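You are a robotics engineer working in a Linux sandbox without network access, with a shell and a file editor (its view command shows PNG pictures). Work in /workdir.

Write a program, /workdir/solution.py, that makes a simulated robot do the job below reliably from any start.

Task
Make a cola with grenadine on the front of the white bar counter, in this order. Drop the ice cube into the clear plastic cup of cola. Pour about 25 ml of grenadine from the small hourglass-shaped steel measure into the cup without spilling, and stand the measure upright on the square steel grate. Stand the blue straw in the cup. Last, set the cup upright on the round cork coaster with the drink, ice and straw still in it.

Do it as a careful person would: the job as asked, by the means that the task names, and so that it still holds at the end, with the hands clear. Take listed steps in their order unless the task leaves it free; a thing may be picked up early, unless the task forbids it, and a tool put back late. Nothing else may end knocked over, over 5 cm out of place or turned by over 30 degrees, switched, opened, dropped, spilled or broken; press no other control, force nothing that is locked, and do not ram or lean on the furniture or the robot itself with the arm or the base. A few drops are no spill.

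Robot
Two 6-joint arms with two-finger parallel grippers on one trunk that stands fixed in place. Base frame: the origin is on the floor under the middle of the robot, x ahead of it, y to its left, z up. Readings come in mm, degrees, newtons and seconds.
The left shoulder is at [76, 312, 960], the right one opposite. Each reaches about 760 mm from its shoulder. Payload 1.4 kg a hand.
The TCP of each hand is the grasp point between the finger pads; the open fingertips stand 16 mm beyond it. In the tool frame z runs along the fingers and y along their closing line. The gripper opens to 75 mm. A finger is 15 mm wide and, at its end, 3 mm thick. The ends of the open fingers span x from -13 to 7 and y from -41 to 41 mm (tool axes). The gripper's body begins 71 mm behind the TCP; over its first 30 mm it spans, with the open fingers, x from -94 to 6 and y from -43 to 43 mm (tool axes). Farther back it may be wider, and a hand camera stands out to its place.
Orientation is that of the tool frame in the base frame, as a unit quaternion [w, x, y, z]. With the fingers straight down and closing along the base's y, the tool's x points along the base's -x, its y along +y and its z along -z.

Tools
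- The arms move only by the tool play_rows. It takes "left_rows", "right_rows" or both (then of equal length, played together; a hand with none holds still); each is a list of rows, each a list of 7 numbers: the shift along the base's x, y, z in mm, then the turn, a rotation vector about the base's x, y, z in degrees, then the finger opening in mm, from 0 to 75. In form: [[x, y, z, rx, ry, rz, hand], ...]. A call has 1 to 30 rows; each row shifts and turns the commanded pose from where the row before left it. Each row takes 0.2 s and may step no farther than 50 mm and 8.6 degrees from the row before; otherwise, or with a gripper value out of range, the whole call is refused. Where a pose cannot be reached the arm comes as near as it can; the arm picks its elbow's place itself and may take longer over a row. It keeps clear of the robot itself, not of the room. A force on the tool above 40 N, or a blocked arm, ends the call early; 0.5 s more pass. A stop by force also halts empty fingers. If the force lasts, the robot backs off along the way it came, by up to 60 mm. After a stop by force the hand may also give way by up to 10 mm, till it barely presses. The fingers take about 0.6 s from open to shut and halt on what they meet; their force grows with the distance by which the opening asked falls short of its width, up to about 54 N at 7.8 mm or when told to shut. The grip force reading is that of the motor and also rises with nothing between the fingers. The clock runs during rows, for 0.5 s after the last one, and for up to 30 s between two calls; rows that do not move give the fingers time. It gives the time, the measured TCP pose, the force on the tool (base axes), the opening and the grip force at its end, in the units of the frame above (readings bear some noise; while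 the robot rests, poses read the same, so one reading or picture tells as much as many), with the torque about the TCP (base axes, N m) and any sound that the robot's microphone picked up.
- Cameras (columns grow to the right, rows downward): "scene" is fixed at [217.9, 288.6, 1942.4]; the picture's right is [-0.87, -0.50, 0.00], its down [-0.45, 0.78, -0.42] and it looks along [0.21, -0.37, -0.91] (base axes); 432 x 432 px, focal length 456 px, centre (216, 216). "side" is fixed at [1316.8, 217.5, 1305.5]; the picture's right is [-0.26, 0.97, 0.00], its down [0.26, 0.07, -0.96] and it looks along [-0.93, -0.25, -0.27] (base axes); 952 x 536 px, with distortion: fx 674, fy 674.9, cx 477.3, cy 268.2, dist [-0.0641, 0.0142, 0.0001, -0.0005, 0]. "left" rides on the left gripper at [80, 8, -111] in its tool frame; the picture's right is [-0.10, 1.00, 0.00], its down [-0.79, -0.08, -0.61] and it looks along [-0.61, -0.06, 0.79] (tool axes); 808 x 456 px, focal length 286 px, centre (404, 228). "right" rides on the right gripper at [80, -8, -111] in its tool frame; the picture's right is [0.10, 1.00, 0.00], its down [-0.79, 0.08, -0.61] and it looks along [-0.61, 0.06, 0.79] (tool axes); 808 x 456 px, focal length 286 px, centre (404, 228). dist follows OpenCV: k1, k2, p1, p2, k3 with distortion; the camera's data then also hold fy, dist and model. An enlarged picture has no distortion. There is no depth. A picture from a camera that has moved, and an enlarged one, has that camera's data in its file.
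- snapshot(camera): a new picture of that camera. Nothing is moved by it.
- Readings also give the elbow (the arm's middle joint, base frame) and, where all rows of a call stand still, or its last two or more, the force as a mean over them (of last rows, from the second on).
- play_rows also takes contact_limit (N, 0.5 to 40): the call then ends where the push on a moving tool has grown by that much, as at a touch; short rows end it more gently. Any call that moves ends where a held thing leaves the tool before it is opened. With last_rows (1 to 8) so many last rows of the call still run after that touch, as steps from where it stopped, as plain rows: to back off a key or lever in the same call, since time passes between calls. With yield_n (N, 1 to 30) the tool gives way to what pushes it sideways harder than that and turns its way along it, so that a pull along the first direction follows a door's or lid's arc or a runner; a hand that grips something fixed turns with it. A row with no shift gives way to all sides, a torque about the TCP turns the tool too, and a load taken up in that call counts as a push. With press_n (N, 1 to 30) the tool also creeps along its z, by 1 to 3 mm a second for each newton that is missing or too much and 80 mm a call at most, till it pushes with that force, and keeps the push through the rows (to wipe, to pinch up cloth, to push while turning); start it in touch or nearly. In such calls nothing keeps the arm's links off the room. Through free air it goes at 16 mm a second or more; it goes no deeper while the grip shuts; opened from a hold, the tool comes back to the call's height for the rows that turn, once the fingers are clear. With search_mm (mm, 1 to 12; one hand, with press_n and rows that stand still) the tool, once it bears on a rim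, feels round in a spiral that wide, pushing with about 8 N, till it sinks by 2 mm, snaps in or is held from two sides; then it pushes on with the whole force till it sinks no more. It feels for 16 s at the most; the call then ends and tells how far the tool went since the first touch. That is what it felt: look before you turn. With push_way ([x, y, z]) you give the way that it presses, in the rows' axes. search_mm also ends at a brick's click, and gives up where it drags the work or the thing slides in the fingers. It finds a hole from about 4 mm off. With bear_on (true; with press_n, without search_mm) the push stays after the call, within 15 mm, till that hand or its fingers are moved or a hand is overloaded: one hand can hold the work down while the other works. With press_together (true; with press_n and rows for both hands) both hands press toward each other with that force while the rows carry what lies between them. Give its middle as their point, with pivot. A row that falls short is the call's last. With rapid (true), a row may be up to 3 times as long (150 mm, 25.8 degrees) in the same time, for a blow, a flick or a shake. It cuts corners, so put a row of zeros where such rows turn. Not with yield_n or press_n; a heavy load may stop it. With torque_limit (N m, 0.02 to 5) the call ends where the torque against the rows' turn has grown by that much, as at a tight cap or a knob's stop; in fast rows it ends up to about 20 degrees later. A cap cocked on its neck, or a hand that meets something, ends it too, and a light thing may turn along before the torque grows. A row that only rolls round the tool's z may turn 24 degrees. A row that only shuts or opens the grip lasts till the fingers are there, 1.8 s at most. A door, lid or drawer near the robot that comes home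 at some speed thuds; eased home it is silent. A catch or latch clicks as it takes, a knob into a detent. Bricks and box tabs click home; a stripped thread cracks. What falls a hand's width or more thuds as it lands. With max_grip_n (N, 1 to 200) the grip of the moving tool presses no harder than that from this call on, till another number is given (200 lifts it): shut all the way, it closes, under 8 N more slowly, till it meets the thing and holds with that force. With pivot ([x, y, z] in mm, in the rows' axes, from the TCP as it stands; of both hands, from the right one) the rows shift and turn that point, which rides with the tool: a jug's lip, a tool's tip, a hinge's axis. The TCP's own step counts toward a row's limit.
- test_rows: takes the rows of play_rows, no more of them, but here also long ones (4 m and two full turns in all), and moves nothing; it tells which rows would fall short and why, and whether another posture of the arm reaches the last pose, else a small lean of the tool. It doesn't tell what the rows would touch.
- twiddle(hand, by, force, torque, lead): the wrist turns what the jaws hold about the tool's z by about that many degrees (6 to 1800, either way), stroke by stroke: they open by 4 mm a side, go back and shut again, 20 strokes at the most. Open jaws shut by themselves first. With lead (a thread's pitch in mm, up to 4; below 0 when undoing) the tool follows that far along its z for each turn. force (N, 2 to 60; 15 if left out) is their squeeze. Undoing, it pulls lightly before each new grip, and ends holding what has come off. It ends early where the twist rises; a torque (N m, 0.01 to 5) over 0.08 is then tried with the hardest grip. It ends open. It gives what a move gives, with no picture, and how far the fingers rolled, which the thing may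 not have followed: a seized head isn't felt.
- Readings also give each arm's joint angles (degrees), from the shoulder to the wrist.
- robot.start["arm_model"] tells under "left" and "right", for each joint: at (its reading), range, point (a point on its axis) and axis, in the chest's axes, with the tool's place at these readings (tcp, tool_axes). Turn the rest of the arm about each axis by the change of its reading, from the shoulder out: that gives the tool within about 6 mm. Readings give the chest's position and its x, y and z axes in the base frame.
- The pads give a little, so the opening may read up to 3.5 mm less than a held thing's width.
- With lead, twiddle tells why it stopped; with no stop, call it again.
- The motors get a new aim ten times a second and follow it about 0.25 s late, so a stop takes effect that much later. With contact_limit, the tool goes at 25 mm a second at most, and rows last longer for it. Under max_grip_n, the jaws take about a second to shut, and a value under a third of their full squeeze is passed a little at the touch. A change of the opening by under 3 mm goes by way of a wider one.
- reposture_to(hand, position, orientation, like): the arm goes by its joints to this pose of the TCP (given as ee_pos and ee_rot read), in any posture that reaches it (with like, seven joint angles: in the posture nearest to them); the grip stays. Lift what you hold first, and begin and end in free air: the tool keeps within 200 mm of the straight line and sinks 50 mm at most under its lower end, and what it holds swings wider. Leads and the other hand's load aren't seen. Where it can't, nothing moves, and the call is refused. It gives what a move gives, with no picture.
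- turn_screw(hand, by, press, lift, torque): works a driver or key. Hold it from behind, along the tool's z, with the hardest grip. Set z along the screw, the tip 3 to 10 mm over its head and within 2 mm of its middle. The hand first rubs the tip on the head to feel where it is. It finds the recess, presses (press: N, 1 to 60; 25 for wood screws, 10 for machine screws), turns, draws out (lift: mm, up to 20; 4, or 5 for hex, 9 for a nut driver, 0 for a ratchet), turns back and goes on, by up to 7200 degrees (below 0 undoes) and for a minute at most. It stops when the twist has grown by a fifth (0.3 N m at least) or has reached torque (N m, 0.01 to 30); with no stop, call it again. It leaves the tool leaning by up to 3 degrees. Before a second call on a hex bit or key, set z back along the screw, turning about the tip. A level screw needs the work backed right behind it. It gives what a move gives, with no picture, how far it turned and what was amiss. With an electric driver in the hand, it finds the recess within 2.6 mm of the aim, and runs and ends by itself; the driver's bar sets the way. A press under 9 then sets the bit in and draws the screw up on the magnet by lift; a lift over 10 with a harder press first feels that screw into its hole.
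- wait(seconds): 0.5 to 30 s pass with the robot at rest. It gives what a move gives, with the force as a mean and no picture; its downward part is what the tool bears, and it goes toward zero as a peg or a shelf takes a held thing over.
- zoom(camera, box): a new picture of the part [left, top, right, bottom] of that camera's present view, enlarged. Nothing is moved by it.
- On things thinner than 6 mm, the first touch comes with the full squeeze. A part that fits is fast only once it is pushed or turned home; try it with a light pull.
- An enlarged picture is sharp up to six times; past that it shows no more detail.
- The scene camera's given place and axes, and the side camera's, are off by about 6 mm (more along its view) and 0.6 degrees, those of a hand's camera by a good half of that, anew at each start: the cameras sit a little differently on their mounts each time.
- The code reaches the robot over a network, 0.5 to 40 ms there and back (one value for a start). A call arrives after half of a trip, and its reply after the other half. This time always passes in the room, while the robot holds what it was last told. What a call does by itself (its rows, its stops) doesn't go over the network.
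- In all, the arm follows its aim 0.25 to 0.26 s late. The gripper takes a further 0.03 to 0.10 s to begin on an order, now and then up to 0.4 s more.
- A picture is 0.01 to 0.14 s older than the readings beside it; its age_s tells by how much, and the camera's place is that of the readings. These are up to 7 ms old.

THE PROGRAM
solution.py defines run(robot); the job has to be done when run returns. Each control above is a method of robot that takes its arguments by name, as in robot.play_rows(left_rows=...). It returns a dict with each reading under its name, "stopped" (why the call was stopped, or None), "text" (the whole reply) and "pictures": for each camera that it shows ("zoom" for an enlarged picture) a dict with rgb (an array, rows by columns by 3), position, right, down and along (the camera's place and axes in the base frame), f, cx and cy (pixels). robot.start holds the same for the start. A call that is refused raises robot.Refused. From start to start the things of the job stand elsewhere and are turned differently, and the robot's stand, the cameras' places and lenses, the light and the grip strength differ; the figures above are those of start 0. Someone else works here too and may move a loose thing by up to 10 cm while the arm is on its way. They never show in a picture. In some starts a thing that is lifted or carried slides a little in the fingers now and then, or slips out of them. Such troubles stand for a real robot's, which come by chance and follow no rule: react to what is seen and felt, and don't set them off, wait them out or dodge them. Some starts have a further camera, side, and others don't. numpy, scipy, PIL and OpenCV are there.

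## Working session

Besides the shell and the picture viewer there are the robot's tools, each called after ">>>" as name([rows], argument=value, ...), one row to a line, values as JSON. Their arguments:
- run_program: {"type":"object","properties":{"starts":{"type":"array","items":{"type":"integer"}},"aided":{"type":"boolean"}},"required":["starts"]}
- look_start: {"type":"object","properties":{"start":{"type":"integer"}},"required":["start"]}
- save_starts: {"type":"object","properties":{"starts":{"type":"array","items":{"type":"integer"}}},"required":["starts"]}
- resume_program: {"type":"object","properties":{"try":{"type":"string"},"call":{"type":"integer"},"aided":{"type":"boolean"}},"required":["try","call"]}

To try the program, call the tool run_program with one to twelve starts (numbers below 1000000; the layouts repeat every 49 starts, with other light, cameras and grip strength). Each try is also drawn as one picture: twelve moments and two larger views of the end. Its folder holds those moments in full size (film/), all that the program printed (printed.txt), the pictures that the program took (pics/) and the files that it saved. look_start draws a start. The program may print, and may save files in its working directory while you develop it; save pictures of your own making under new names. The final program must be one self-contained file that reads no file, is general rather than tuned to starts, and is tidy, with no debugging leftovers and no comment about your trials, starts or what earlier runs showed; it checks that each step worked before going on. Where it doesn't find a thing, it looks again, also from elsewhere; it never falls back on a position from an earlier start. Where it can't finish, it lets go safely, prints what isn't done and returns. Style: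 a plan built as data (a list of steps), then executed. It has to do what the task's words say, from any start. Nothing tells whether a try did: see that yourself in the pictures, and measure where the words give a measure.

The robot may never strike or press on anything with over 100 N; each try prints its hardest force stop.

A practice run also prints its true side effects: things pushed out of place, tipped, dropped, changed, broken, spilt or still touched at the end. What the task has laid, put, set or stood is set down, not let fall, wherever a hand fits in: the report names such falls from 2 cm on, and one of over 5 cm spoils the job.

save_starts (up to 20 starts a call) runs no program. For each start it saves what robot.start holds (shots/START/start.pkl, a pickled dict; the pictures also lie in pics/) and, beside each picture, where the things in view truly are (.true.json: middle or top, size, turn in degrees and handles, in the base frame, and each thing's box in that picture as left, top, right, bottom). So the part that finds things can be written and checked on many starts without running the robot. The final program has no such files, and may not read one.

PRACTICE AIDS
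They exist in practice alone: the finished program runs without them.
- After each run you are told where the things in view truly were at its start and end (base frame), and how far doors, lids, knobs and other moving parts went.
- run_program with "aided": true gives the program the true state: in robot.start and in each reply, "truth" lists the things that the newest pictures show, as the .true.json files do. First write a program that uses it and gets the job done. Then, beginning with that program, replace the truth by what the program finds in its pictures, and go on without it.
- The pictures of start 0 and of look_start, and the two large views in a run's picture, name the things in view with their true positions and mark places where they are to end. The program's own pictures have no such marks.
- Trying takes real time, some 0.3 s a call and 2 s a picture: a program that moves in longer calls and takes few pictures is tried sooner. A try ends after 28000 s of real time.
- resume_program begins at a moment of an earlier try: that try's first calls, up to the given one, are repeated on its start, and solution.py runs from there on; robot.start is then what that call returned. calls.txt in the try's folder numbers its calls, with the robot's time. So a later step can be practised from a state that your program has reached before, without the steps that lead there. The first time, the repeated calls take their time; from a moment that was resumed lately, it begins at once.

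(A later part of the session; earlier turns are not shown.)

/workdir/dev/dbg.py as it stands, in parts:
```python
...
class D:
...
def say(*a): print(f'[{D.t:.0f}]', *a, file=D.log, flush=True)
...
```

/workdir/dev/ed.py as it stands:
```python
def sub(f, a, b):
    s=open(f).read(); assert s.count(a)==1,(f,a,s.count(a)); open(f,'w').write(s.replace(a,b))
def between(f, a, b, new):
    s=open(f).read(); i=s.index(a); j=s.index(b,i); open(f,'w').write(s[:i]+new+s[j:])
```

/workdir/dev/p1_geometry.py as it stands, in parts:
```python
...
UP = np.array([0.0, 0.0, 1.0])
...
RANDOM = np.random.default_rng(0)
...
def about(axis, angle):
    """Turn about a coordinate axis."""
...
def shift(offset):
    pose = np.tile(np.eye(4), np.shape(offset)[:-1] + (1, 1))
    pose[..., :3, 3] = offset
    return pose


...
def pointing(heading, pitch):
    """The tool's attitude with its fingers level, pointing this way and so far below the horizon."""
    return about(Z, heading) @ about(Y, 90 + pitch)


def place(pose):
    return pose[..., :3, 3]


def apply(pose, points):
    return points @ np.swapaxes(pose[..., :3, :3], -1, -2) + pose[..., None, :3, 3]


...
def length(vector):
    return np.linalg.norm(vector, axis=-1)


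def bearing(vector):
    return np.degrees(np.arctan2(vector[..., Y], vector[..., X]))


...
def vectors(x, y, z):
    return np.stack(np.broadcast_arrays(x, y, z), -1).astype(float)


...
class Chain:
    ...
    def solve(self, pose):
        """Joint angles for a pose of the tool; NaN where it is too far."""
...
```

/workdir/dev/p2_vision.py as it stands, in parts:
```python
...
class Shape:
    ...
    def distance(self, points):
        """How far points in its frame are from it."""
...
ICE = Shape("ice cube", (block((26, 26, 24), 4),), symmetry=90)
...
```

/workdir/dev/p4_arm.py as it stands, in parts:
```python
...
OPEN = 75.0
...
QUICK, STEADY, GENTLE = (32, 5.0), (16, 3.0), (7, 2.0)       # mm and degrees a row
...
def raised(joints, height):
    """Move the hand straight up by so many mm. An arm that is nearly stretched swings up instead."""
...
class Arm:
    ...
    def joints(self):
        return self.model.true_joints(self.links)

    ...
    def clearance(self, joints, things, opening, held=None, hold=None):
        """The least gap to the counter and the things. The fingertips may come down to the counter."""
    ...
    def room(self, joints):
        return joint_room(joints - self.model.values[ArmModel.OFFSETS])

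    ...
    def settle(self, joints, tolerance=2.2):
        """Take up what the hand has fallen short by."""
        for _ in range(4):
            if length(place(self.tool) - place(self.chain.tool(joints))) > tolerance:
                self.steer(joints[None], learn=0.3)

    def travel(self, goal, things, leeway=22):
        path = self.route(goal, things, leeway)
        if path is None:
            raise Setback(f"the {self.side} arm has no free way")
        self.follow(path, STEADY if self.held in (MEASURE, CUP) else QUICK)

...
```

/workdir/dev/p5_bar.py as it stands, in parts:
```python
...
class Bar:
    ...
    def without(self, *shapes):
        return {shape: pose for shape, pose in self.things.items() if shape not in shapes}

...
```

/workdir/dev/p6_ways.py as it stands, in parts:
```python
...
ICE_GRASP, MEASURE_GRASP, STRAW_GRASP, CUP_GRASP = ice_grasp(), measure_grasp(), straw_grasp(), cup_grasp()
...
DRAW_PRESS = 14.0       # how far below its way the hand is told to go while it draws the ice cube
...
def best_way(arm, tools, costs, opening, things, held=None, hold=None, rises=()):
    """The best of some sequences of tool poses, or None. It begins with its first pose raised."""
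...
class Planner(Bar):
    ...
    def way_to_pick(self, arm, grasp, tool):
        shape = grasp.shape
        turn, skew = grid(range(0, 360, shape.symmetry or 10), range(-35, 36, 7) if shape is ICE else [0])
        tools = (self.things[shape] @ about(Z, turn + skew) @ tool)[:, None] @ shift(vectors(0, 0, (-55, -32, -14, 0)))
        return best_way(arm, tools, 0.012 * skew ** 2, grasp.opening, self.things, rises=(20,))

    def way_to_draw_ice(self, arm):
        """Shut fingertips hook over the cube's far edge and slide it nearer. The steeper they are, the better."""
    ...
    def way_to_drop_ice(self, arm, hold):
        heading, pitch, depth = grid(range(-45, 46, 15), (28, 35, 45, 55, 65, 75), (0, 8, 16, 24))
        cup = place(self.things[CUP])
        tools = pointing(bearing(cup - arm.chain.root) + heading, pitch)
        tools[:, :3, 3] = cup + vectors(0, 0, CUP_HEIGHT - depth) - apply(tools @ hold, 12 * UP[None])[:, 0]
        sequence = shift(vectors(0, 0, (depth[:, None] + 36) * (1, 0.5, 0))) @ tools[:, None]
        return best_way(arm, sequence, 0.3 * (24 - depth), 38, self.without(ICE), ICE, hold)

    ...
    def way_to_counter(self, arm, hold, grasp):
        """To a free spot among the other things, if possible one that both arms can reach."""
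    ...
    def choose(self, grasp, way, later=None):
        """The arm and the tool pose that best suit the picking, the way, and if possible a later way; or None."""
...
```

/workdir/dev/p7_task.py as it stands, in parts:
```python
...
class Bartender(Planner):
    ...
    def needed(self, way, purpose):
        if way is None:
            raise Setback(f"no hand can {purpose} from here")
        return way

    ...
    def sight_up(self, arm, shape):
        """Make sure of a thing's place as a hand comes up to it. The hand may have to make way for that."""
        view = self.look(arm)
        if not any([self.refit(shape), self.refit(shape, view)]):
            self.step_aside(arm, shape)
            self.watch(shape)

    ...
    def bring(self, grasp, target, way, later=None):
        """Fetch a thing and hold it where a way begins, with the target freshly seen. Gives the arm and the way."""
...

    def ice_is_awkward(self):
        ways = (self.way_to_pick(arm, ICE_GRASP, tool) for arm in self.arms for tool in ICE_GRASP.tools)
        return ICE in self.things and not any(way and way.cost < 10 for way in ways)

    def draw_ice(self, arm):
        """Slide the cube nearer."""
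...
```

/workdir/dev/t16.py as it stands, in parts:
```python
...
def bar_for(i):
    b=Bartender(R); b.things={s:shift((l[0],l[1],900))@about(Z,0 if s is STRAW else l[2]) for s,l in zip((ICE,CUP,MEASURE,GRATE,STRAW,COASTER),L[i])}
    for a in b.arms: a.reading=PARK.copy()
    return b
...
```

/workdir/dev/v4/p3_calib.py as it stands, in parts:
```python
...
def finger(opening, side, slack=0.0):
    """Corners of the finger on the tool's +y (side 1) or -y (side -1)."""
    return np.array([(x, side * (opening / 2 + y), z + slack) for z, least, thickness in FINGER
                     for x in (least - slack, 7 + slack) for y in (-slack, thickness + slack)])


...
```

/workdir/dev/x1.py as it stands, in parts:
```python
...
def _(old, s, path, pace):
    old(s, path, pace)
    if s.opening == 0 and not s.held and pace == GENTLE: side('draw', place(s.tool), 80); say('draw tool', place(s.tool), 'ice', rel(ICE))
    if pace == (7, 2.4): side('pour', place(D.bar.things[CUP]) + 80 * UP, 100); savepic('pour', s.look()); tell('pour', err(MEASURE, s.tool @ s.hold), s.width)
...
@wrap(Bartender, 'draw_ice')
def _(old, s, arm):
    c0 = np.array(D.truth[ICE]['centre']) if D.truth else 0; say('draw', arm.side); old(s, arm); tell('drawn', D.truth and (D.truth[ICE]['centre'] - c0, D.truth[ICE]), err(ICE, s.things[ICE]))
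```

```bash
cd /workdir/dev; cat > t45.py <<'E'
from t16 import *
def explore(b,arm,opening,N=100000,lift=8):
    U=RANDOM.uniform((-45,8,-115,14,-70,30),(45,50,115,22,70,130),(N,6)); heading,pitch,roll,past,aside,far=U.T
    cube, others = place(b.things[ICE]), b.without(ICE)
    facing = about(Z, bearing(cube - arm.chain.root) + heading)
    tools = facing @ pointing(0, pitch) @ about(Z, roll)
    F=[apply(tools,finger(opening,s)[:8]) for s in (1,-1)]
    low=np.where((F[0][:,:4,Z].min(1)<F[1][:,:4,Z].min(1))[:,None,None],F[0],F[1]); tips,behind=low[:,:4],low[:,4:]
    slope = np.maximum(0, behind[..., Z].min(1) - tips[..., Z].min(1)) / 12
    tools[:, :3, 3] = (cube + past[:, None] * facing[:, :3, X] + vectors(*-tips.mean(1)[:, :2].T, ICE.height - 4 - tips[..., Z].min(1)))
    pulls = apply(facing @ about(Z, aside), vectors((0, 1, 2, 3), 0, 0) / -3) * far[:, None, None]
    gaps = np.min([shape.distance(apply(np.linalg.inv(pose), cube + pulls)) for shape, pose in others.items()], 0)
    J=arm.chain.solve(shift(pulls)@tools[:,None]); J=np.concatenate([raised(J[:,:1],np.array([20.])),J],1)
    ok=(arm.room(J).min(1)>1)&(gaps.min(1)>25)&(slope>0.08)
    J,U,slope,g0=J[ok],U[ok],slope[ok],gaps[ok][:,-1]
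    higher={s:shift(lift*UP)@p for s,p in others.items()}
    G=np.concatenate([arm.clearance(np.linspace(j[:,:-1],j[:,1:],3),higher,opening).min((0,2)) for j in np.array_split(J[:8000],80)]) if len(J)>80 else np.zeros(0)
    print(arm.side,opening,ok.sum(),(G>2).sum(),(G>6).sum())
    for i in np.argsort(-G)[:5]: print('   gap %.0f slope %.2f room %.0f endgap %.0f'%(G[i],slope[i],arm.room(J[i]).min(),g0[i]),U[i].round(0))
for i,a in ((24,0),(39,1),(39,0),(46,0)):
    b=bar_for(i); print(i,{s.name:place(p)[:2].round() for s,p in b.things.items()})
    for o in (0,40,75): explore(b,b.arms[a],o)
E
time python t45.py
```

```text
24 {'ice cube': array([744.,  63.]), 'cup': array([641., 174.]), 'measure': array([648., -11.]), 'grate': array([ 640., -393.]), 'straw': array([580., 320.]), 'coaster': array([545., -84.])}
left 0 10905 0 0
   gap 2 slope 0.28 room 3 endgap 27 [  9.  25. -38.  16.  32.  85.]
   gap 1 slope 0.29 room 4 endgap 25 [  6.  25. -37.  14.  52.  77.]
   gap -0 slope 0.21 room 6 endgap 51 [-15.  35. 104.  15.  44.  66.]
   gap -1 slope 0.21 room 12 endgap 86 [-14.  32.  99.  16.  10.  41.]
   gap -1 slope 0.25 room 6 endgap 68 [ 10.  24. -43.  20.  53.  34.]
left 40 7669 3 0
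   gap 3 slope 0.25 room 7 endgap 52 [-16.  28.  88.  17.  38. 113.]
   gap 2 slope 0.16 room 12 endgap 64 [  8.  19. -46.  20.  32.  41.]
   gap 2 slope 0.27 room 1 endgap 42 [-18.  29.  84.  15.  45. 104.]
   gap 2 slope 0.17 room 8 endgap 68 [ 16.  20. -50.  20.  24.  36.]
   gap 1 slope 0.21 room 2 endgap 55 [  3.  22. -44.  20.  45.  48.]
left 75 5783 29 5
   gap 7 slope 0.14 room 9 endgap 62 [  7.  19. -56.  16.  49.  40.]
   gap 7 slope 0.15 room 8 endgap 64 [  0.  20. -54.  14.  49.  39.]
   gap 6 slope 0.17 room 3 endgap 68 [ 10.  21. -51.  14.  42.  34.]
   gap 6 slope 0.19 room 1 endgap 67 [-21.  27.  93.  16.  33. 114.]
   gap 6 slope 0.14 room 13 endgap 59 [-16.  24.  93.  17.  35. 118.]
39 {'ice cube': array([756., -11.]), 'cup': array([553.,   7.]), 'measure': array([ 643., -158.]), 'grate': array([ 661., -502.]), 'straw': array([580., 220.]), 'coaster': array([ 543., -242.])}
right 0 780 6 1
   gap 6 slope 0.14 room 3 endgap 139 [ 20.  22. -89.  17. -31.  37.]
   gap 6 slope 0.14 room 4 endgap 138 [-17.  22.  84.  16.  24.  31.]
   gap 4 slope 0.08 room 13 endgap 130 [-17.  19.  87.  16.  37.  37.]
   gap 2 slope 0.09 room 2 endgap 137 [ 19.  19. -80.  21. -30.  39.]
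   gap 2 slope 0.10 room 4 endgap 135 [ 16.  18. -63.  15.  -5.  34.]
right 40 327 0 0
   gap -15 slope 0.09 room 3 endgap 87 [-20.  19.  90.  14.  52.  80.]
   gap -27 slope 0.10 room 2 endgap 117 [ -1.  12. -25.  15. -54.  67.]
   gap -34 slope 0.13 room 3 endgap 80 [ -3.  12. -18.  14.  42.  88.]
   gap -34 slope 0.10 room 7 endgap 139 [  2.  11. -21.  14. -46.  36.]
   gap -35 slope 0.11 room 5 endgap 118 [ -4.  11. -20.  15.  29.  49.]
right 75 405 0 0
   gap -24 slope 0.08 room 1 endgap 85 [ -9.  11. -24.  17.   8. 111.]
   gap -26 slope 0.12 room 1 endgap 111 [-12.  12. -20.  14. -56. 106.]
   gap -26 slope 0.11 room 3 endgap 149 [-11.  11. -21.  14. -52.  32.]
   gap -27 slope 0.09 room 6 endgap 127 [ -5.  11. -22.  15.  48.  41.]
   gap -28 slope 0.10 room 2 endgap 139 [ -4.  11. -20.  16. -39.  36.]
39 {'ice cube': array([756., -11.]), 'cup': array([553.,   7.]), 'measure': array([ 643., -158.]), 'grate': array([ 661., -502.]), 'straw': array([580., 220.]), 'coaster': array([ 543., -242.])}
left 0 13 0 0
left 40 2 0 0
left 75 36 0 0
46 {'ice cube': array([720.,  53.]), 'cup': array([563.,  64.]), 'measure': array([ 720., -104.]), 'grate': array([ 700., -319.]), 'straw': array([580., 320.]), 'coaster': array([ 548., -100.])}
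left 0 22405 109 53
   gap 20 slope 0.14 room 6 endgap 133 [ -10.   36. -112.   19.  -47.  106.]
   gap 20 slope 0.19 room 4 endgap 116 [  -5.   37. -110.   20.  -39.  126.]
   gap 19 slope 0.13 room 3 endgap 109 [ -14.   35. -112.   15.  -31.   79.]
   gap 17 slope 0.28 room 2 endgap 133 [  -0.   40. -107.   14.  -53.  124.]
   gap 17 slope 0.33 room 3 endgap 129 [-27.  28.  37.  18. -40.  42.]
left 40 17848 234 124
   gap 28 slope 0.13 room 5 endgap 133 [  -4.   33. -109.   18.  -60.   75.]
   gap 24 slope 0.28 room 2 endgap 136 [-24.  26.  44.  14. -40.  84.]
   gap 21 slope 0.25 room 11 endgap 141 [-24.  23.  41.  15. -53.  58.]
   gap 21 slope 0.27 room 4 endgap 157 [-23.  26.  49.  17. -47. 111.]
   gap 20 slope 0.14 room 6 endgap 87 [  -4.   32. -105.   20.  -25.   81.]
left 75 14952 444 290
   gap 30 slope 0.24 room 2 endgap 155 [-20.  23.  40.  15. -55.  93.]
   gap 28 slope 0.11 room 4 endgap 125 [   2.   33. -109.   16.  -56.   95.]
   gap 28 slope 0.10 room 3 endgap 94 [   1.   31. -108.   20.  -26.   51.]
   gap 27 slope 0.10 room 10 endgap 144 [   1.   30. -106.   16.  -64.  130.]
   gap 27 slope 0.29 room 1 endgap 144 [-12.  25.  35.  15. -59.  83.]
real	0m34.818s
user	0m33.128s
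sys	0m1.848s
```

```bash
cd /workdir/dev; python - <<'E'
from ed import *
between('p6_ways.py', "    def way_to_draw_ice(", "    def way_to_drop_ice", '''    def way_to_draw_ice(self, arm, opening):
        """The lower fingertip hooks over the cube's far edge and slides it nearer. The steeper it is, the better."""
        ranges = np.array([(-40, 40), (15, 45), (-112, 112), (15, 22), (-60, 60), (30, 125)])
        heading, pitch, roll, past, aside, far = np.random.default_rng(0).uniform(*ranges.T, (60000, 6)).T
        cube, others = place(self.things[ICE]), self.without(ICE)
        facing = about(Z, bearing(cube - arm.chain.root) + heading)
        tools = facing @ pointing(0, pitch) @ about(Z, roll)
        corners = apply(tools, np.where(tools[:, Z, Y, None, None] < 0, finger(opening, 1)[:8], finger(opening, -1)[:8]))
        tip, lowest = corners[:, :4].mean(1), corners[:, :4, Z].min(1)
        slope = (corners[:, 4:, Z].min(1) - lowest) / 12
        tools[:, :3, 3] = cube + past[:, None] * facing[:, :3, X] + vectors(*-tip.T[:2], ICE.height - 4 - lowest)
        chosen = (slope > 0.07) & (arm.room(arm.chain.solve(tools)) > 1)
        tools, facing, slope, past, aside, far = (part[chosen] for part in (tools, facing, slope, past, aside, far))
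        pulls = apply(facing @ about(Z, aside), vectors((0, 1, 2, 3), 0, 0) / -3) * far[:, None, None]
        gaps = np.min([shape.distance(apply(np.linalg.inv(pose), cube + pulls)) for shape, pose in others.items()], 0)
        left = length((cube + pulls[:, -1] - arm.chain.root)[:, :2])
        costs = (1 / (slope + 0.03) + 0.08 * (22 - past) ** 2 + 0.1 * np.abs(aside) + 0.02 * far + 0.03 * opening
                 + 0.12 * np.maximum(0, left - 570) + np.maximum(0, 60 - gaps[:, -1]) ** 2 / 80)
        clear = gaps.min(1) > 25
        higher = {shape: shift(0.6 * DRAW_PRESS * UP) @ pose for shape, pose in others.items()}
        return best_way(arm, (shift(pulls) @ tools[:, None])[clear], costs[clear], opening, higher, rises=(20,))

''')
between('p7_task.py', "    def draw_ice(", "        arm.settle(way.joints[0])\n        start", '''    def draw_ice(self, arm, opening):
        """Slide the cube nearer."""
        arm.opening = opening
        for _ in range(2):
            arm.travel(self.needed(self.way_to_draw_ice(arm, opening), "reach the ice cube").joints[0], self.things)
''')
E
grep -n -A22 "def draw_ice" p7_task.py
```

```text
146:    def draw_ice(self, arm, opening):
147-        """Slide the cube nearer."""
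148-        arm.opening = opening
149-        for _ in range(2):
150-            arm.travel(self.needed(self.way_to_draw_ice(arm, opening), "reach the ice cube").joints[0], self.things)
151-        arm.settle(way.joints[0])
152-        start = place(arm.tool)
153-        self.tried.append(place(self.things[ICE]))
154-        arm.follow(raised(way.joints[1:], -DRAW_PRESS), GENTLE)
155-        self.things[ICE] = shift((place(arm.tool) - start) * (1, 1, 0)) @ self.things[ICE]
156-        arm.droop = np.zeros(6)
157-        arm.follow(raised(arm.joints, np.array([15, 30])), GENTLE)
158-        self.survey()
159-
160-    def drop_ice(self):
161-        if ICE not in self.levels:
162-            self.levels[ICE] = self.drink().level()
163-        for _ in range(3):
164-            if self.ice_is_awkward():
165-                costs = {arm: way.cost for arm in self.arms if (way := self.way_to_draw_ice(arm))}
166-                if costs:
167-                    self.draw_ice(min(costs, key=costs.get))
168-        arm, way = self.bring(ICE_GRASP, CUP, self.way_to_drop_ice)
```

```bash
cd /workdir/dev; python - <<'E'
from ed import *
between('p7_task.py', "    def ice_is_awkward(", "        arm.settle(way.joints[0])\n        start", '''    def draw_ice(self, arm, opening):
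        """Slide the cube nearer."""
        arm.opening = opening
        arm.travel(self.way_to_draw_ice(arm, opening).joints[0], self.things)
        self.sight_up(arm, ICE)
        way = self.needed(self.way_to_draw_ice(arm, opening), "reach the ice cube")
        arm.travel(way.joints[0], self.things)
''')
between('p7_task.py', "        for _ in range(3):\n            if self.ice_is_awkward", "        arm, way = self.bring(ICE_GRASP", '''        for _ in range(4):
            if ICE in self.things and (choice := self.choose_draw()):
                self.draw_ice(*choice)
''')
open('p6_ways.py','a').write('''
    def choose_draw(self):
        """The arm and the opening with which to draw the ice cube nearer; None if it is better taken where it lies."""
        picks = (self.way_to_pick(arm, ICE_GRASP, tool) for arm in self.arms for tool in ICE_GRASP.tools)
        least = min((way.cost for way in picks if way), default=np.inf)
        if least < 10:
            return None
        draws = {choice: way.cost for choice in itertools.product(self.arms, (0, OPEN))
                 if (way := self.way_to_draw_ice(*choice)) and way.cost < least + 10}
        return min(draws, key=draws.get, default=None)
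''')
sub('x1.py', """def _(old, s, arm):
    c0 = np.array(D.truth[ICE]['centre']) if D.truth else 0; say('draw', arm.side); old(s, arm);""", """def _(old, s, arm, opening):
    c0 = np.array(D.truth[ICE]['centre']) if D.truth else 0; say('draw', arm.side, opening); D.drawing = True; old(s, arm, opening); D.drawing = False;""")
sub('x1.py', "if s.opening == 0 and not s.held and pace == GENTLE:", "if getattr(D, 'drawing', 0) and pace == GENTLE:")
E
cat > t33.py <<'E'
from t16 import *
import resource
for i in eval(sys.argv[1]):
    b=bar_for(i)
    for _ in range(4):
        r=min(length((place(b.things[ICE])-a.chain.root)[:2]) for a in b.arms); t0=time.time()
        c=b.choose_draw()
        if not c: break
        a,o=c; w=b.way_to_draw_ice(a,o); d=place(a.chain.tool(w.joints[-1]))-place(a.chain.tool(w.joints[1]))
        print(i,int(r),'draw',a.side,o,'%.1f'%w.cost,d,np.round(w.joints[1]),'pitch %.0f'%np.degrees(np.arcsin(-a.chain.tool(w.joints[1])[2,2])),'gap %.0f'%a.clearance(np.linspace(w.joints[:-1],w.joints[1:],5),b.without(ICE),o).min(),'%.1fs'%(time.time()-t0),flush=True); b.things[ICE]=shift(d*0.85)@b.things[ICE]
    r=min(length((place(b.things[ICE])-a.chain.root)[:2]) for a in b.arms)
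    c=b.choose(ICE_GRASP,b.way_to_drop_ice) or b.choose(ICE_GRASP,lambda a,h:b.way_to_counter(a,h,ICE_GRASP))
    if not c: print(i,'NONE'); continue
    arm,tool=c; w=b.way_to_pick(arm,ICE_GRASP,tool); T=np.linalg.inv(b.things[ICE])@arm.chain.tool(w.joints[-1]); w2=b.way_to_drop_ice(arm,np.linalg.inv(tool))
    if _ or w.cost>6 or not w2 or w2.cost>12: print(i,int(r),arm.side,'pitch %.0f'%(np.degrees(np.arcsin(-tool[2,2]))),place(tool),'skew %.0f'%((bearing(T[:3,Y])+45)%90-45),'cost %.0f'%w.cost,np.round(w.joints[-1]),'gap %.0f'%arm.clearance(w.joints,b.things,54).min(), w2 and round(w2.cost))
print('MB',resource.getrusage(0).ru_maxrss//1024)
E
(python t33.py "range(0,49,2)" > o1.txt 2>&1 &  python t33.py "range(1,49,2)" > o2.txt 2>&1; wait); cat o1.txt o2.txt
```

```text
16 650 draw left 0 7.1 [-81.34  47.6    0.  ] [ 5. 54. 57. 11. 69. 29.] pitch 29 gap 13 1.3s
16 574 left pitch 40 [-6.13  0.   18.65] skew -7 cost 3 [  1.  52.  52.  47.  48. -50.] gap 13 9
24 723 draw left 75.0 35.2 [-83.67  21.38   0.  ] [ 20.  66.  40.   6.  78. -91.] pitch 22 gap 4 9.9s
24 650 draw left 0 5.3 [-82.41   9.76  -0.  ] [ 24.  59.  42.  26. 107. -12.] pitch 35 gap 14 1.3s
24 582 left pitch 40 [-6.13  0.   18.65] skew -0 cost 2 [ 27.  41.  73.  21. 116.  24.] gap 14 10
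34 654 draw left 0 6.5 [-86.58  41.96   0.  ] [ -7.  59.  43.  25.  68. -13.] pitch 33 gap 12 1.5s
34 584 left pitch 54 [-4.7   0.   20.06] skew -7 cost 1 [-6. 50. 52. 42. 90.  0.] gap 12 7
38 645 draw right 0 9.2 [-74.7  -76.98   0.  ] [12. 59. 45. 31. 72. 78.] pitch 42 gap 19 9.4s
38 565 right pitch 40 [-6.13  0.   18.65] skew 0 cost 3 [  7.  45.  64.  37.  50. -44.] gap 10 9
46 704 draw left 75.0 17.9 [-96.32  66.54   0.  ] [16. 64. 41. 11. 88. 93.] pitch 26 gap 14 3.0s
46 608 draw left 0 4.7 [-36.44  32.07   0.  ] [11. 59. 38. 42. 68. 21.] pitch 44 gap 14 8.8s
46 570 left pitch 40 [-6.13  0.   18.65] skew 7 cost 4 [  7.  52.  52.  48.  47. -51.] gap 13 9
48 619 draw left 0 7.1 [-35.58  47.88  -0.  ] [16. 58. 40. 38. 72. 34.] pitch 43 gap 10 14.5s
48 576 left pitch 40 [-6.13  0.   18.65] skew 14 cost 5 [ 11.  56.  43.  54.  46. -54.] gap 11 9
MB 255
11 587 left pitch 46 [-5.56  0.   19.37] skew 0 cost 2 [ 22.  55.  44.  49. 122.  41.] gap 14 None
33 701 draw left 75.0 17.2 [-115.15  -24.75    0.  ] [ 12.  64.  38.  15.  87. -89.] pitch 28 gap 9 6.5s
33 608 draw left 0 6.0 [-40.65  -7.71  -0.  ] [ 18.  57.  40.  40. 112.  -5.] pitch 43 gap 8 4.0s
33 576 draw left 0 4.1 [-40.82  -6.74   0.  ] [ 20.  45.  61.  30. 112.  -4.] pitch 43 gap 13 2.1s
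33 544 left pitch 40 [-6.13  0.   18.65] skew 14 cost 7 [ 25.  49.  57.  52. 136.  60.] gap 10 8
39 753 draw right 0 52.8 [-31.47  -2.73  -0.  ] [ 22.  73.  35.   1.  71. -88.] pitch 19 gap 4 1.0s
39 728 draw right 75.0 33.4 [-29.97 -50.82   0.  ] [ 22.  68.  37.   9.  67. -98.] pitch 22 gap 10 9.9s
39 688 draw right 0 14.3 [-103.92  -55.63   -0.  ] [ 23.  61.  43.  16.  88. -38.] pitch 30 gap 9 6.9s
39 589 draw right 0 3.7 [-39.36  -6.67  -0.  ] [ 23.  42.  69.  19. 101.  -9.] pitch 40 gap 22 2.1s
39 555 right pitch 40 [-6.13  0.   18.65] skew -0 cost 1 [20. 31. 92.  8. 88. -2.] gap 14 9
MB 275
```

```bash
cd /workdir/dev; wc -l p*.py dbg.py x1.py; cat build.sh; cat p7_task.py
```

```text
  182 p1_geometry.py
  339 p2_vision.py
  152 p3_calib.py
  252 p4_arm.py
  192 p5_bar.py
  231 p6_ways.py
  303 p7_task.py
  155 dbg.py
   18 x1.py
 1824 total
#!/bin/bash
cd /workdir/dev; cat p[0-9]_*.py > ../solution.py
if [ "$1" != final ]; then cat dbg.py ${2:-/dev/null} >> ../solution.py; fi
python -c "import ast;ast.parse(open('/workdir/solution.py').read())"; wc -l ../solution.py


# ---------------------------------------------------------------- handling

class Bartender(Planner):
    """Picks things up and puts them where they belong."""

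    def __init__(self, robot):
        super().__init__(robot)
        self.levels = {}        # of the drink, before a thing went into it
        self.poured_at = 0      # the tilt of the last pour

    def holder(self, shape):
        return next((arm for arm in self.arms if arm.held is shape), None)

    def search(self, shape):
        """Find a thing that has got lost."""
        self.loose.append(shape)
        try:
            self.survey()
        except Setback:
            self.loose.remove(shape)
            raise

    def needed(self, way, purpose):
        if way is None:
            raise Setback(f"no hand can {purpose} from here")
        return way

    def look(self, arm):
        """A picture from a hand, which also corrects its calibration and its hold."""
        view = arm.look()
        self.sight(arm, view)
        if arm.grasp and arm.grasp.slack:
            start = arm.tool @ arm.first_hold
            pivot = start @ shift(place(np.linalg.inv(arm.first_hold)) + 10 * UP)
            pose, score = fit([view], arm.held, start, arm.grasp.slack, pivot=pivot, caution=0.015)
            if score > self.LEAST_HAND_SCORE[arm.held]:
                arm.hold = np.linalg.inv(arm.tool) @ pose
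        return view

    def sight_up(self, arm, shape):
        """Make sure of a thing's place as a hand comes up to it. The hand may have to make way for that."""
        view = self.look(arm)
        if not any([self.refit(shape), self.refit(shape, view)]):
            self.step_aside(arm, shape)
            self.watch(shape)

    def pick(self, grasp, arm, tool):
        shape, purpose = grasp.shape, f"pick up the {grasp.shape.name}"
        arm.opening = grasp.opening
        for stop in (0, 2):
            arm.travel(self.needed(self.way_to_pick(arm, grasp, tool), purpose).joints[stop], self.things)
            self.sight_up(arm, shape)
        way = self.needed(self.way_to_pick(arm, grasp, tool), purpose)
        if length(way.joints[2] - arm.joints) > 4:
            arm.travel(way.joints[2], self.things)
        if shape is STRAW:
            arm.follow(way.joints[3:-1], GENTLE)
            arm.lower(way.joints[-1])
        else:
            arm.follow(way.joints[3:], GENTLE)
            arm.settle(way.joints[-1])
        if shape is ICE:
            self.tried.append(place(self.things[ICE]))
        arm.grip(0, grasp.force)
        if not grasp.holds(arm.width):
            arm.grip(grasp.opening)
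            raise Setback(f"the fingers missed the {shape.name}")
        missed = np.linalg.inv(arm.tool) @ arm.chain.tool(way.joints[-1])
        missed[Y, 3] = 0
        arm.grasp = grasp
        arm.hold = arm.first_hold = missed @ np.linalg.inv(tool)
        self.lift_out(shape)
        arm.follow(raised(arm.joints, np.array([15, 30])), GENTLE)
        if grasp.slack:
            self.look(arm)

    def lift_out(self, shape):
        del self.things[shape]
        if shape in self.loose:
            self.loose.remove(shape)
        if shape is CUP:
            self.things.pop(STRAW, None)

    def release(self, arm, opening):
        self.things[arm.held] = arm.tool @ arm.hold
        arm.grasp, arm.droop = None, np.zeros(6)
        arm.grip(opening)
        arm.withdraw(self.things)

    def set_down(self, arm, way):
        grasp = arm.grasp
        arm.travel(way.joints[0], self.things)
        arm.lower(way.joints[-1])
        foot = place(arm.tool @ arm.hold)
        self.release(arm, grasp.opening)
        self.things[grasp.shape] = shift((*foot[:2], place(arm.chain.tool(way.joints[-1]) @ arm.hold)[Z]))
        self.park()

    def put_on_counter(self, arm):
        shape = arm.held
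        self.set_down(arm, self.needed(self.way_to_counter(arm, arm.hold, arm.grasp), f"put the {shape.name} down"))
        self.loose.append(shape)

    def fetch(self, grasp, way, later=None):
        """Get a thing into a hand that can go a way with it, changing hands by way of the counter if need be."""
        def to_counter(arm, hold):
            return self.way_to_counter(arm, hold, grasp)

        for _ in range(3):
            if not self.holder(grasp.shape):
                if grasp.shape not in self.things:
                    self.search(grasp.shape)
                for shape in self.loose:
                    self.watch(shape)
                choice = self.choose(grasp, way, later) or self.choose(grasp, to_counter)
                self.pick(grasp, *self.needed(choice, f"pick up the {grasp.shape.name}"))
            arm = self.holder(grasp.shape)
            if way(arm, arm.hold):
                return arm
            self.put_on_counter(arm)
        raise Setback(f"no hand gets the {grasp.shape.name} to its place")

    def bring(self, grasp, target, way, later=None):
        """Fetch a thing and hold it where a way begins, with the target freshly seen. Gives the arm and the way."""
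        arm, purpose = self.fetch(grasp, way, later), f"reach the {target.name}"
        arm.travel(way(arm, arm.hold).joints[0], self.things)
        self.sight_up(arm, target)
        final = self.needed(way(arm, arm.hold), purpose)
        if length(final.joints[0] - arm.joints) > 1:
            arm.travel(final.joints[0], self.things)
        return arm, final

    def drink(self):
        """Look into the cup."""
        self.park()
        view = self.close_up(apply(self.things[CUP], cone((CUP_LIP, 0), (75, 135))))
        self.watch(CUP, view)
        return Drink(view, self.things[CUP])

    def draw_ice(self, arm, opening):
        """Slide the cube nearer."""
        arm.opening = opening
        arm.travel(self.way_to_draw_ice(arm, opening).joints[0], self.things)
        self.sight_up(arm, ICE)
        way = self.needed(self.way_to_draw_ice(arm, opening), "reach the ice cube")
        arm.travel(way.joints[0], self.things)
        arm.settle(way.joints[0])
        start = place(arm.tool)
        self.tried.append(place(self.things[ICE]))
        arm.follow(raised(way.joints[1:], -DRAW_PRESS), GENTLE)
        self.things[ICE] = shift((place(arm.tool) - start) * (1, 1, 0)) @ self.things[ICE]
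        arm.droop = np.zeros(6)
        arm.follow(raised(arm.joints, np.array([15, 30])), GENTLE)
        self.survey()

    def drop_ice(self):
        if ICE not in self.levels:
            self.levels[ICE] = self.drink().level()
        for _ in range(4):
            if ICE in self.things and (choice := self.choose_draw()):
                self.draw_ice(*choice)
        arm, way = self.bring(ICE_GRASP, CUP, self.way_to_drop_ice)
        arm.settle(way.joints[0])
        arm.follow(way.joints[1:], GENTLE)
        arm.grasp = None
        arm.grip(38)
        arm.follow(way.joints[::-1], STEADY)

    def ice_is_in(self):
        if ICE in self.things or self.holder(ICE):
            return False
        drink = self.drink()
        self.levels[MEASURE] = drink.level()
        return drink.ice()[1] > 60 or self.levels[MEASURE] > self.levels[ICE] + 2.5

    def pour(self):
        arm, way = self.bring(MEASURE_GRASP, CUP, self.way_to_pour, self.way_to_grate)
        arm.settle(way.joints[0])
        arm.follow(way.joints[1:], (7, 2.4))
        self.robot.wait(seconds=3)
        self.poured_at = self.tilt
        arm.follow(way.joints[::-1], STEADY)
        self.robot.wait(seconds=1)

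    def dose_is_in(self):
        """Measure the dose by the drink's level. If it is short, the next pour goes steeper."""
        if not self.poured_at:
            return False
        dose = (self.drink().level() - self.levels[MEASURE]) * Drink.ML_PER_MM
        print(f"The drink has risen by about {dose:.0f} ml.")
        self.tilt = min(self.poured_at + (DOSE - dose) / ML_PER_DEGREE, POUR[-1, 0])
        return dose > DOSE - 5 or self.poured_at == POUR[-1, 0] and dose > DOSE / 2

    def stand_measure(self):
        self.set_down(*self.bring(MEASURE_GRASP, GRATE, self.way_to_grate))

    def stands_on(self, shape, base, reach):
        """Whether a thing is seen upright within so many mm of the middle of a base."""
        if shape not in self.things or shape in self.loose:
            return False
        if not self.refit(shape):
            del self.things[shape]
            return False
        if base in self.loose:
            self.loose.remove(base)
        offset = place(np.linalg.inv(self.things[base]) @ self.things[shape])[:2]
        return (np.abs(offset).max() if base.symmetry else length(offset)) < reach

    def measure_is_on_grate(self):
        return self.stands_on(MEASURE, GRATE, 52)

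    def insert_straw(self):
        if not self.holder(STRAW):
            self.ice_spot = self.drink().ice()[0]
        arm, way = self.bring(STRAW_GRASP, CUP, self.way_to_insert)
        arm.settle(way.joints[0])
        arm.follow(way.joints[1:-1], GENTLE)
        arm.lower(way.joints[-1])
        self.release(arm, 24)

    def straw_is_in(self):
        if STRAW in self.loose or self.holder(STRAW):
            return False
        pose = self.drink().straw()
        self.things.pop(STRAW, None)
        if pose is not None:
            self.things[STRAW] = pose
        return pose is not None

    def serve(self):
        self.set_down(*self.bring(CUP_GRASP, COASTER, self.way_to_coaster))

    def cup_is_on_coaster(self):
        return self.stands_on(CUP, COASTER, 18)

    def recover(self):
        """After a setback: get the hands clear and look at everything anew."""
        for arm in self.arms:
            if arm.grasp and not arm.grasp.holds(arm.width):
                arm.grasp = None
            if not arm.grasp and np.abs(arm.joints[1:] - PARK[1:]).max() > 8:
                arm.withdraw(self.things)
        self.survey()

    def let_go(self):
        for arm in self.arms:
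            with suppress(Setback):
                if arm.grasp:
                    self.put_on_counter(arm)
        with suppress(Setback):
            self.park()


# -------------------------------------------------------------------- plan

@dataclass(frozen=True)
class Step:
    words: str
    action: Callable
    done: Callable


PLAN = [
    Step("raise the arms", Bartender.unfold, Bartender.arms_are_raised),
    Step("find the things", Bartender.survey, Bartender.things_are_found),
    Step("calibrate the arms", Bartender.calibrate_arms, Bartender.arms_are_calibrated),
    Step("drop the ice cube into the cup", Bartender.drop_ice, Bartender.ice_is_in),
    Step("pour the grenadine into the cup", Bartender.pour, Bartender.dose_is_in),
    Step("stand the measure on the grate", Bartender.stand_measure, Bartender.measure_is_on_grate),
    Step("stand the straw in the cup", Bartender.insert_straw, Bartender.straw_is_in),
    Step("set the cup on the coaster", Bartender.serve, Bartender.cup_is_on_coaster),
    Step("have the straw in the served cup", Bartender.insert_straw, Bartender.straw_is_in),
]
ATTEMPTS = 4


def carry_out(bar, step):
    """Tells whether the step has worked."""
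    for attempt in range(ATTEMPTS):
        try:
            if attempt:
                bar.recover()
            if step.done(bar):
                return True
            step.action(bar)
            if step.done(bar):
                return True
            raise Setback("it hasn't worked")
        except (Setback, bar.robot.Refused) as setback:
            print(f"Trying to {step.words}: {setback}.")
    return False


def run(robot):
    bar = Bartender(robot)
    for index, step in enumerate(PLAN):
        if not carry_out(bar, step):
            bar.let_go()
            print("Not done: " + "; ".join(rest.words for rest in PLAN[index:]) + ".")
            return
    print("The drink stands on the coaster.")
```

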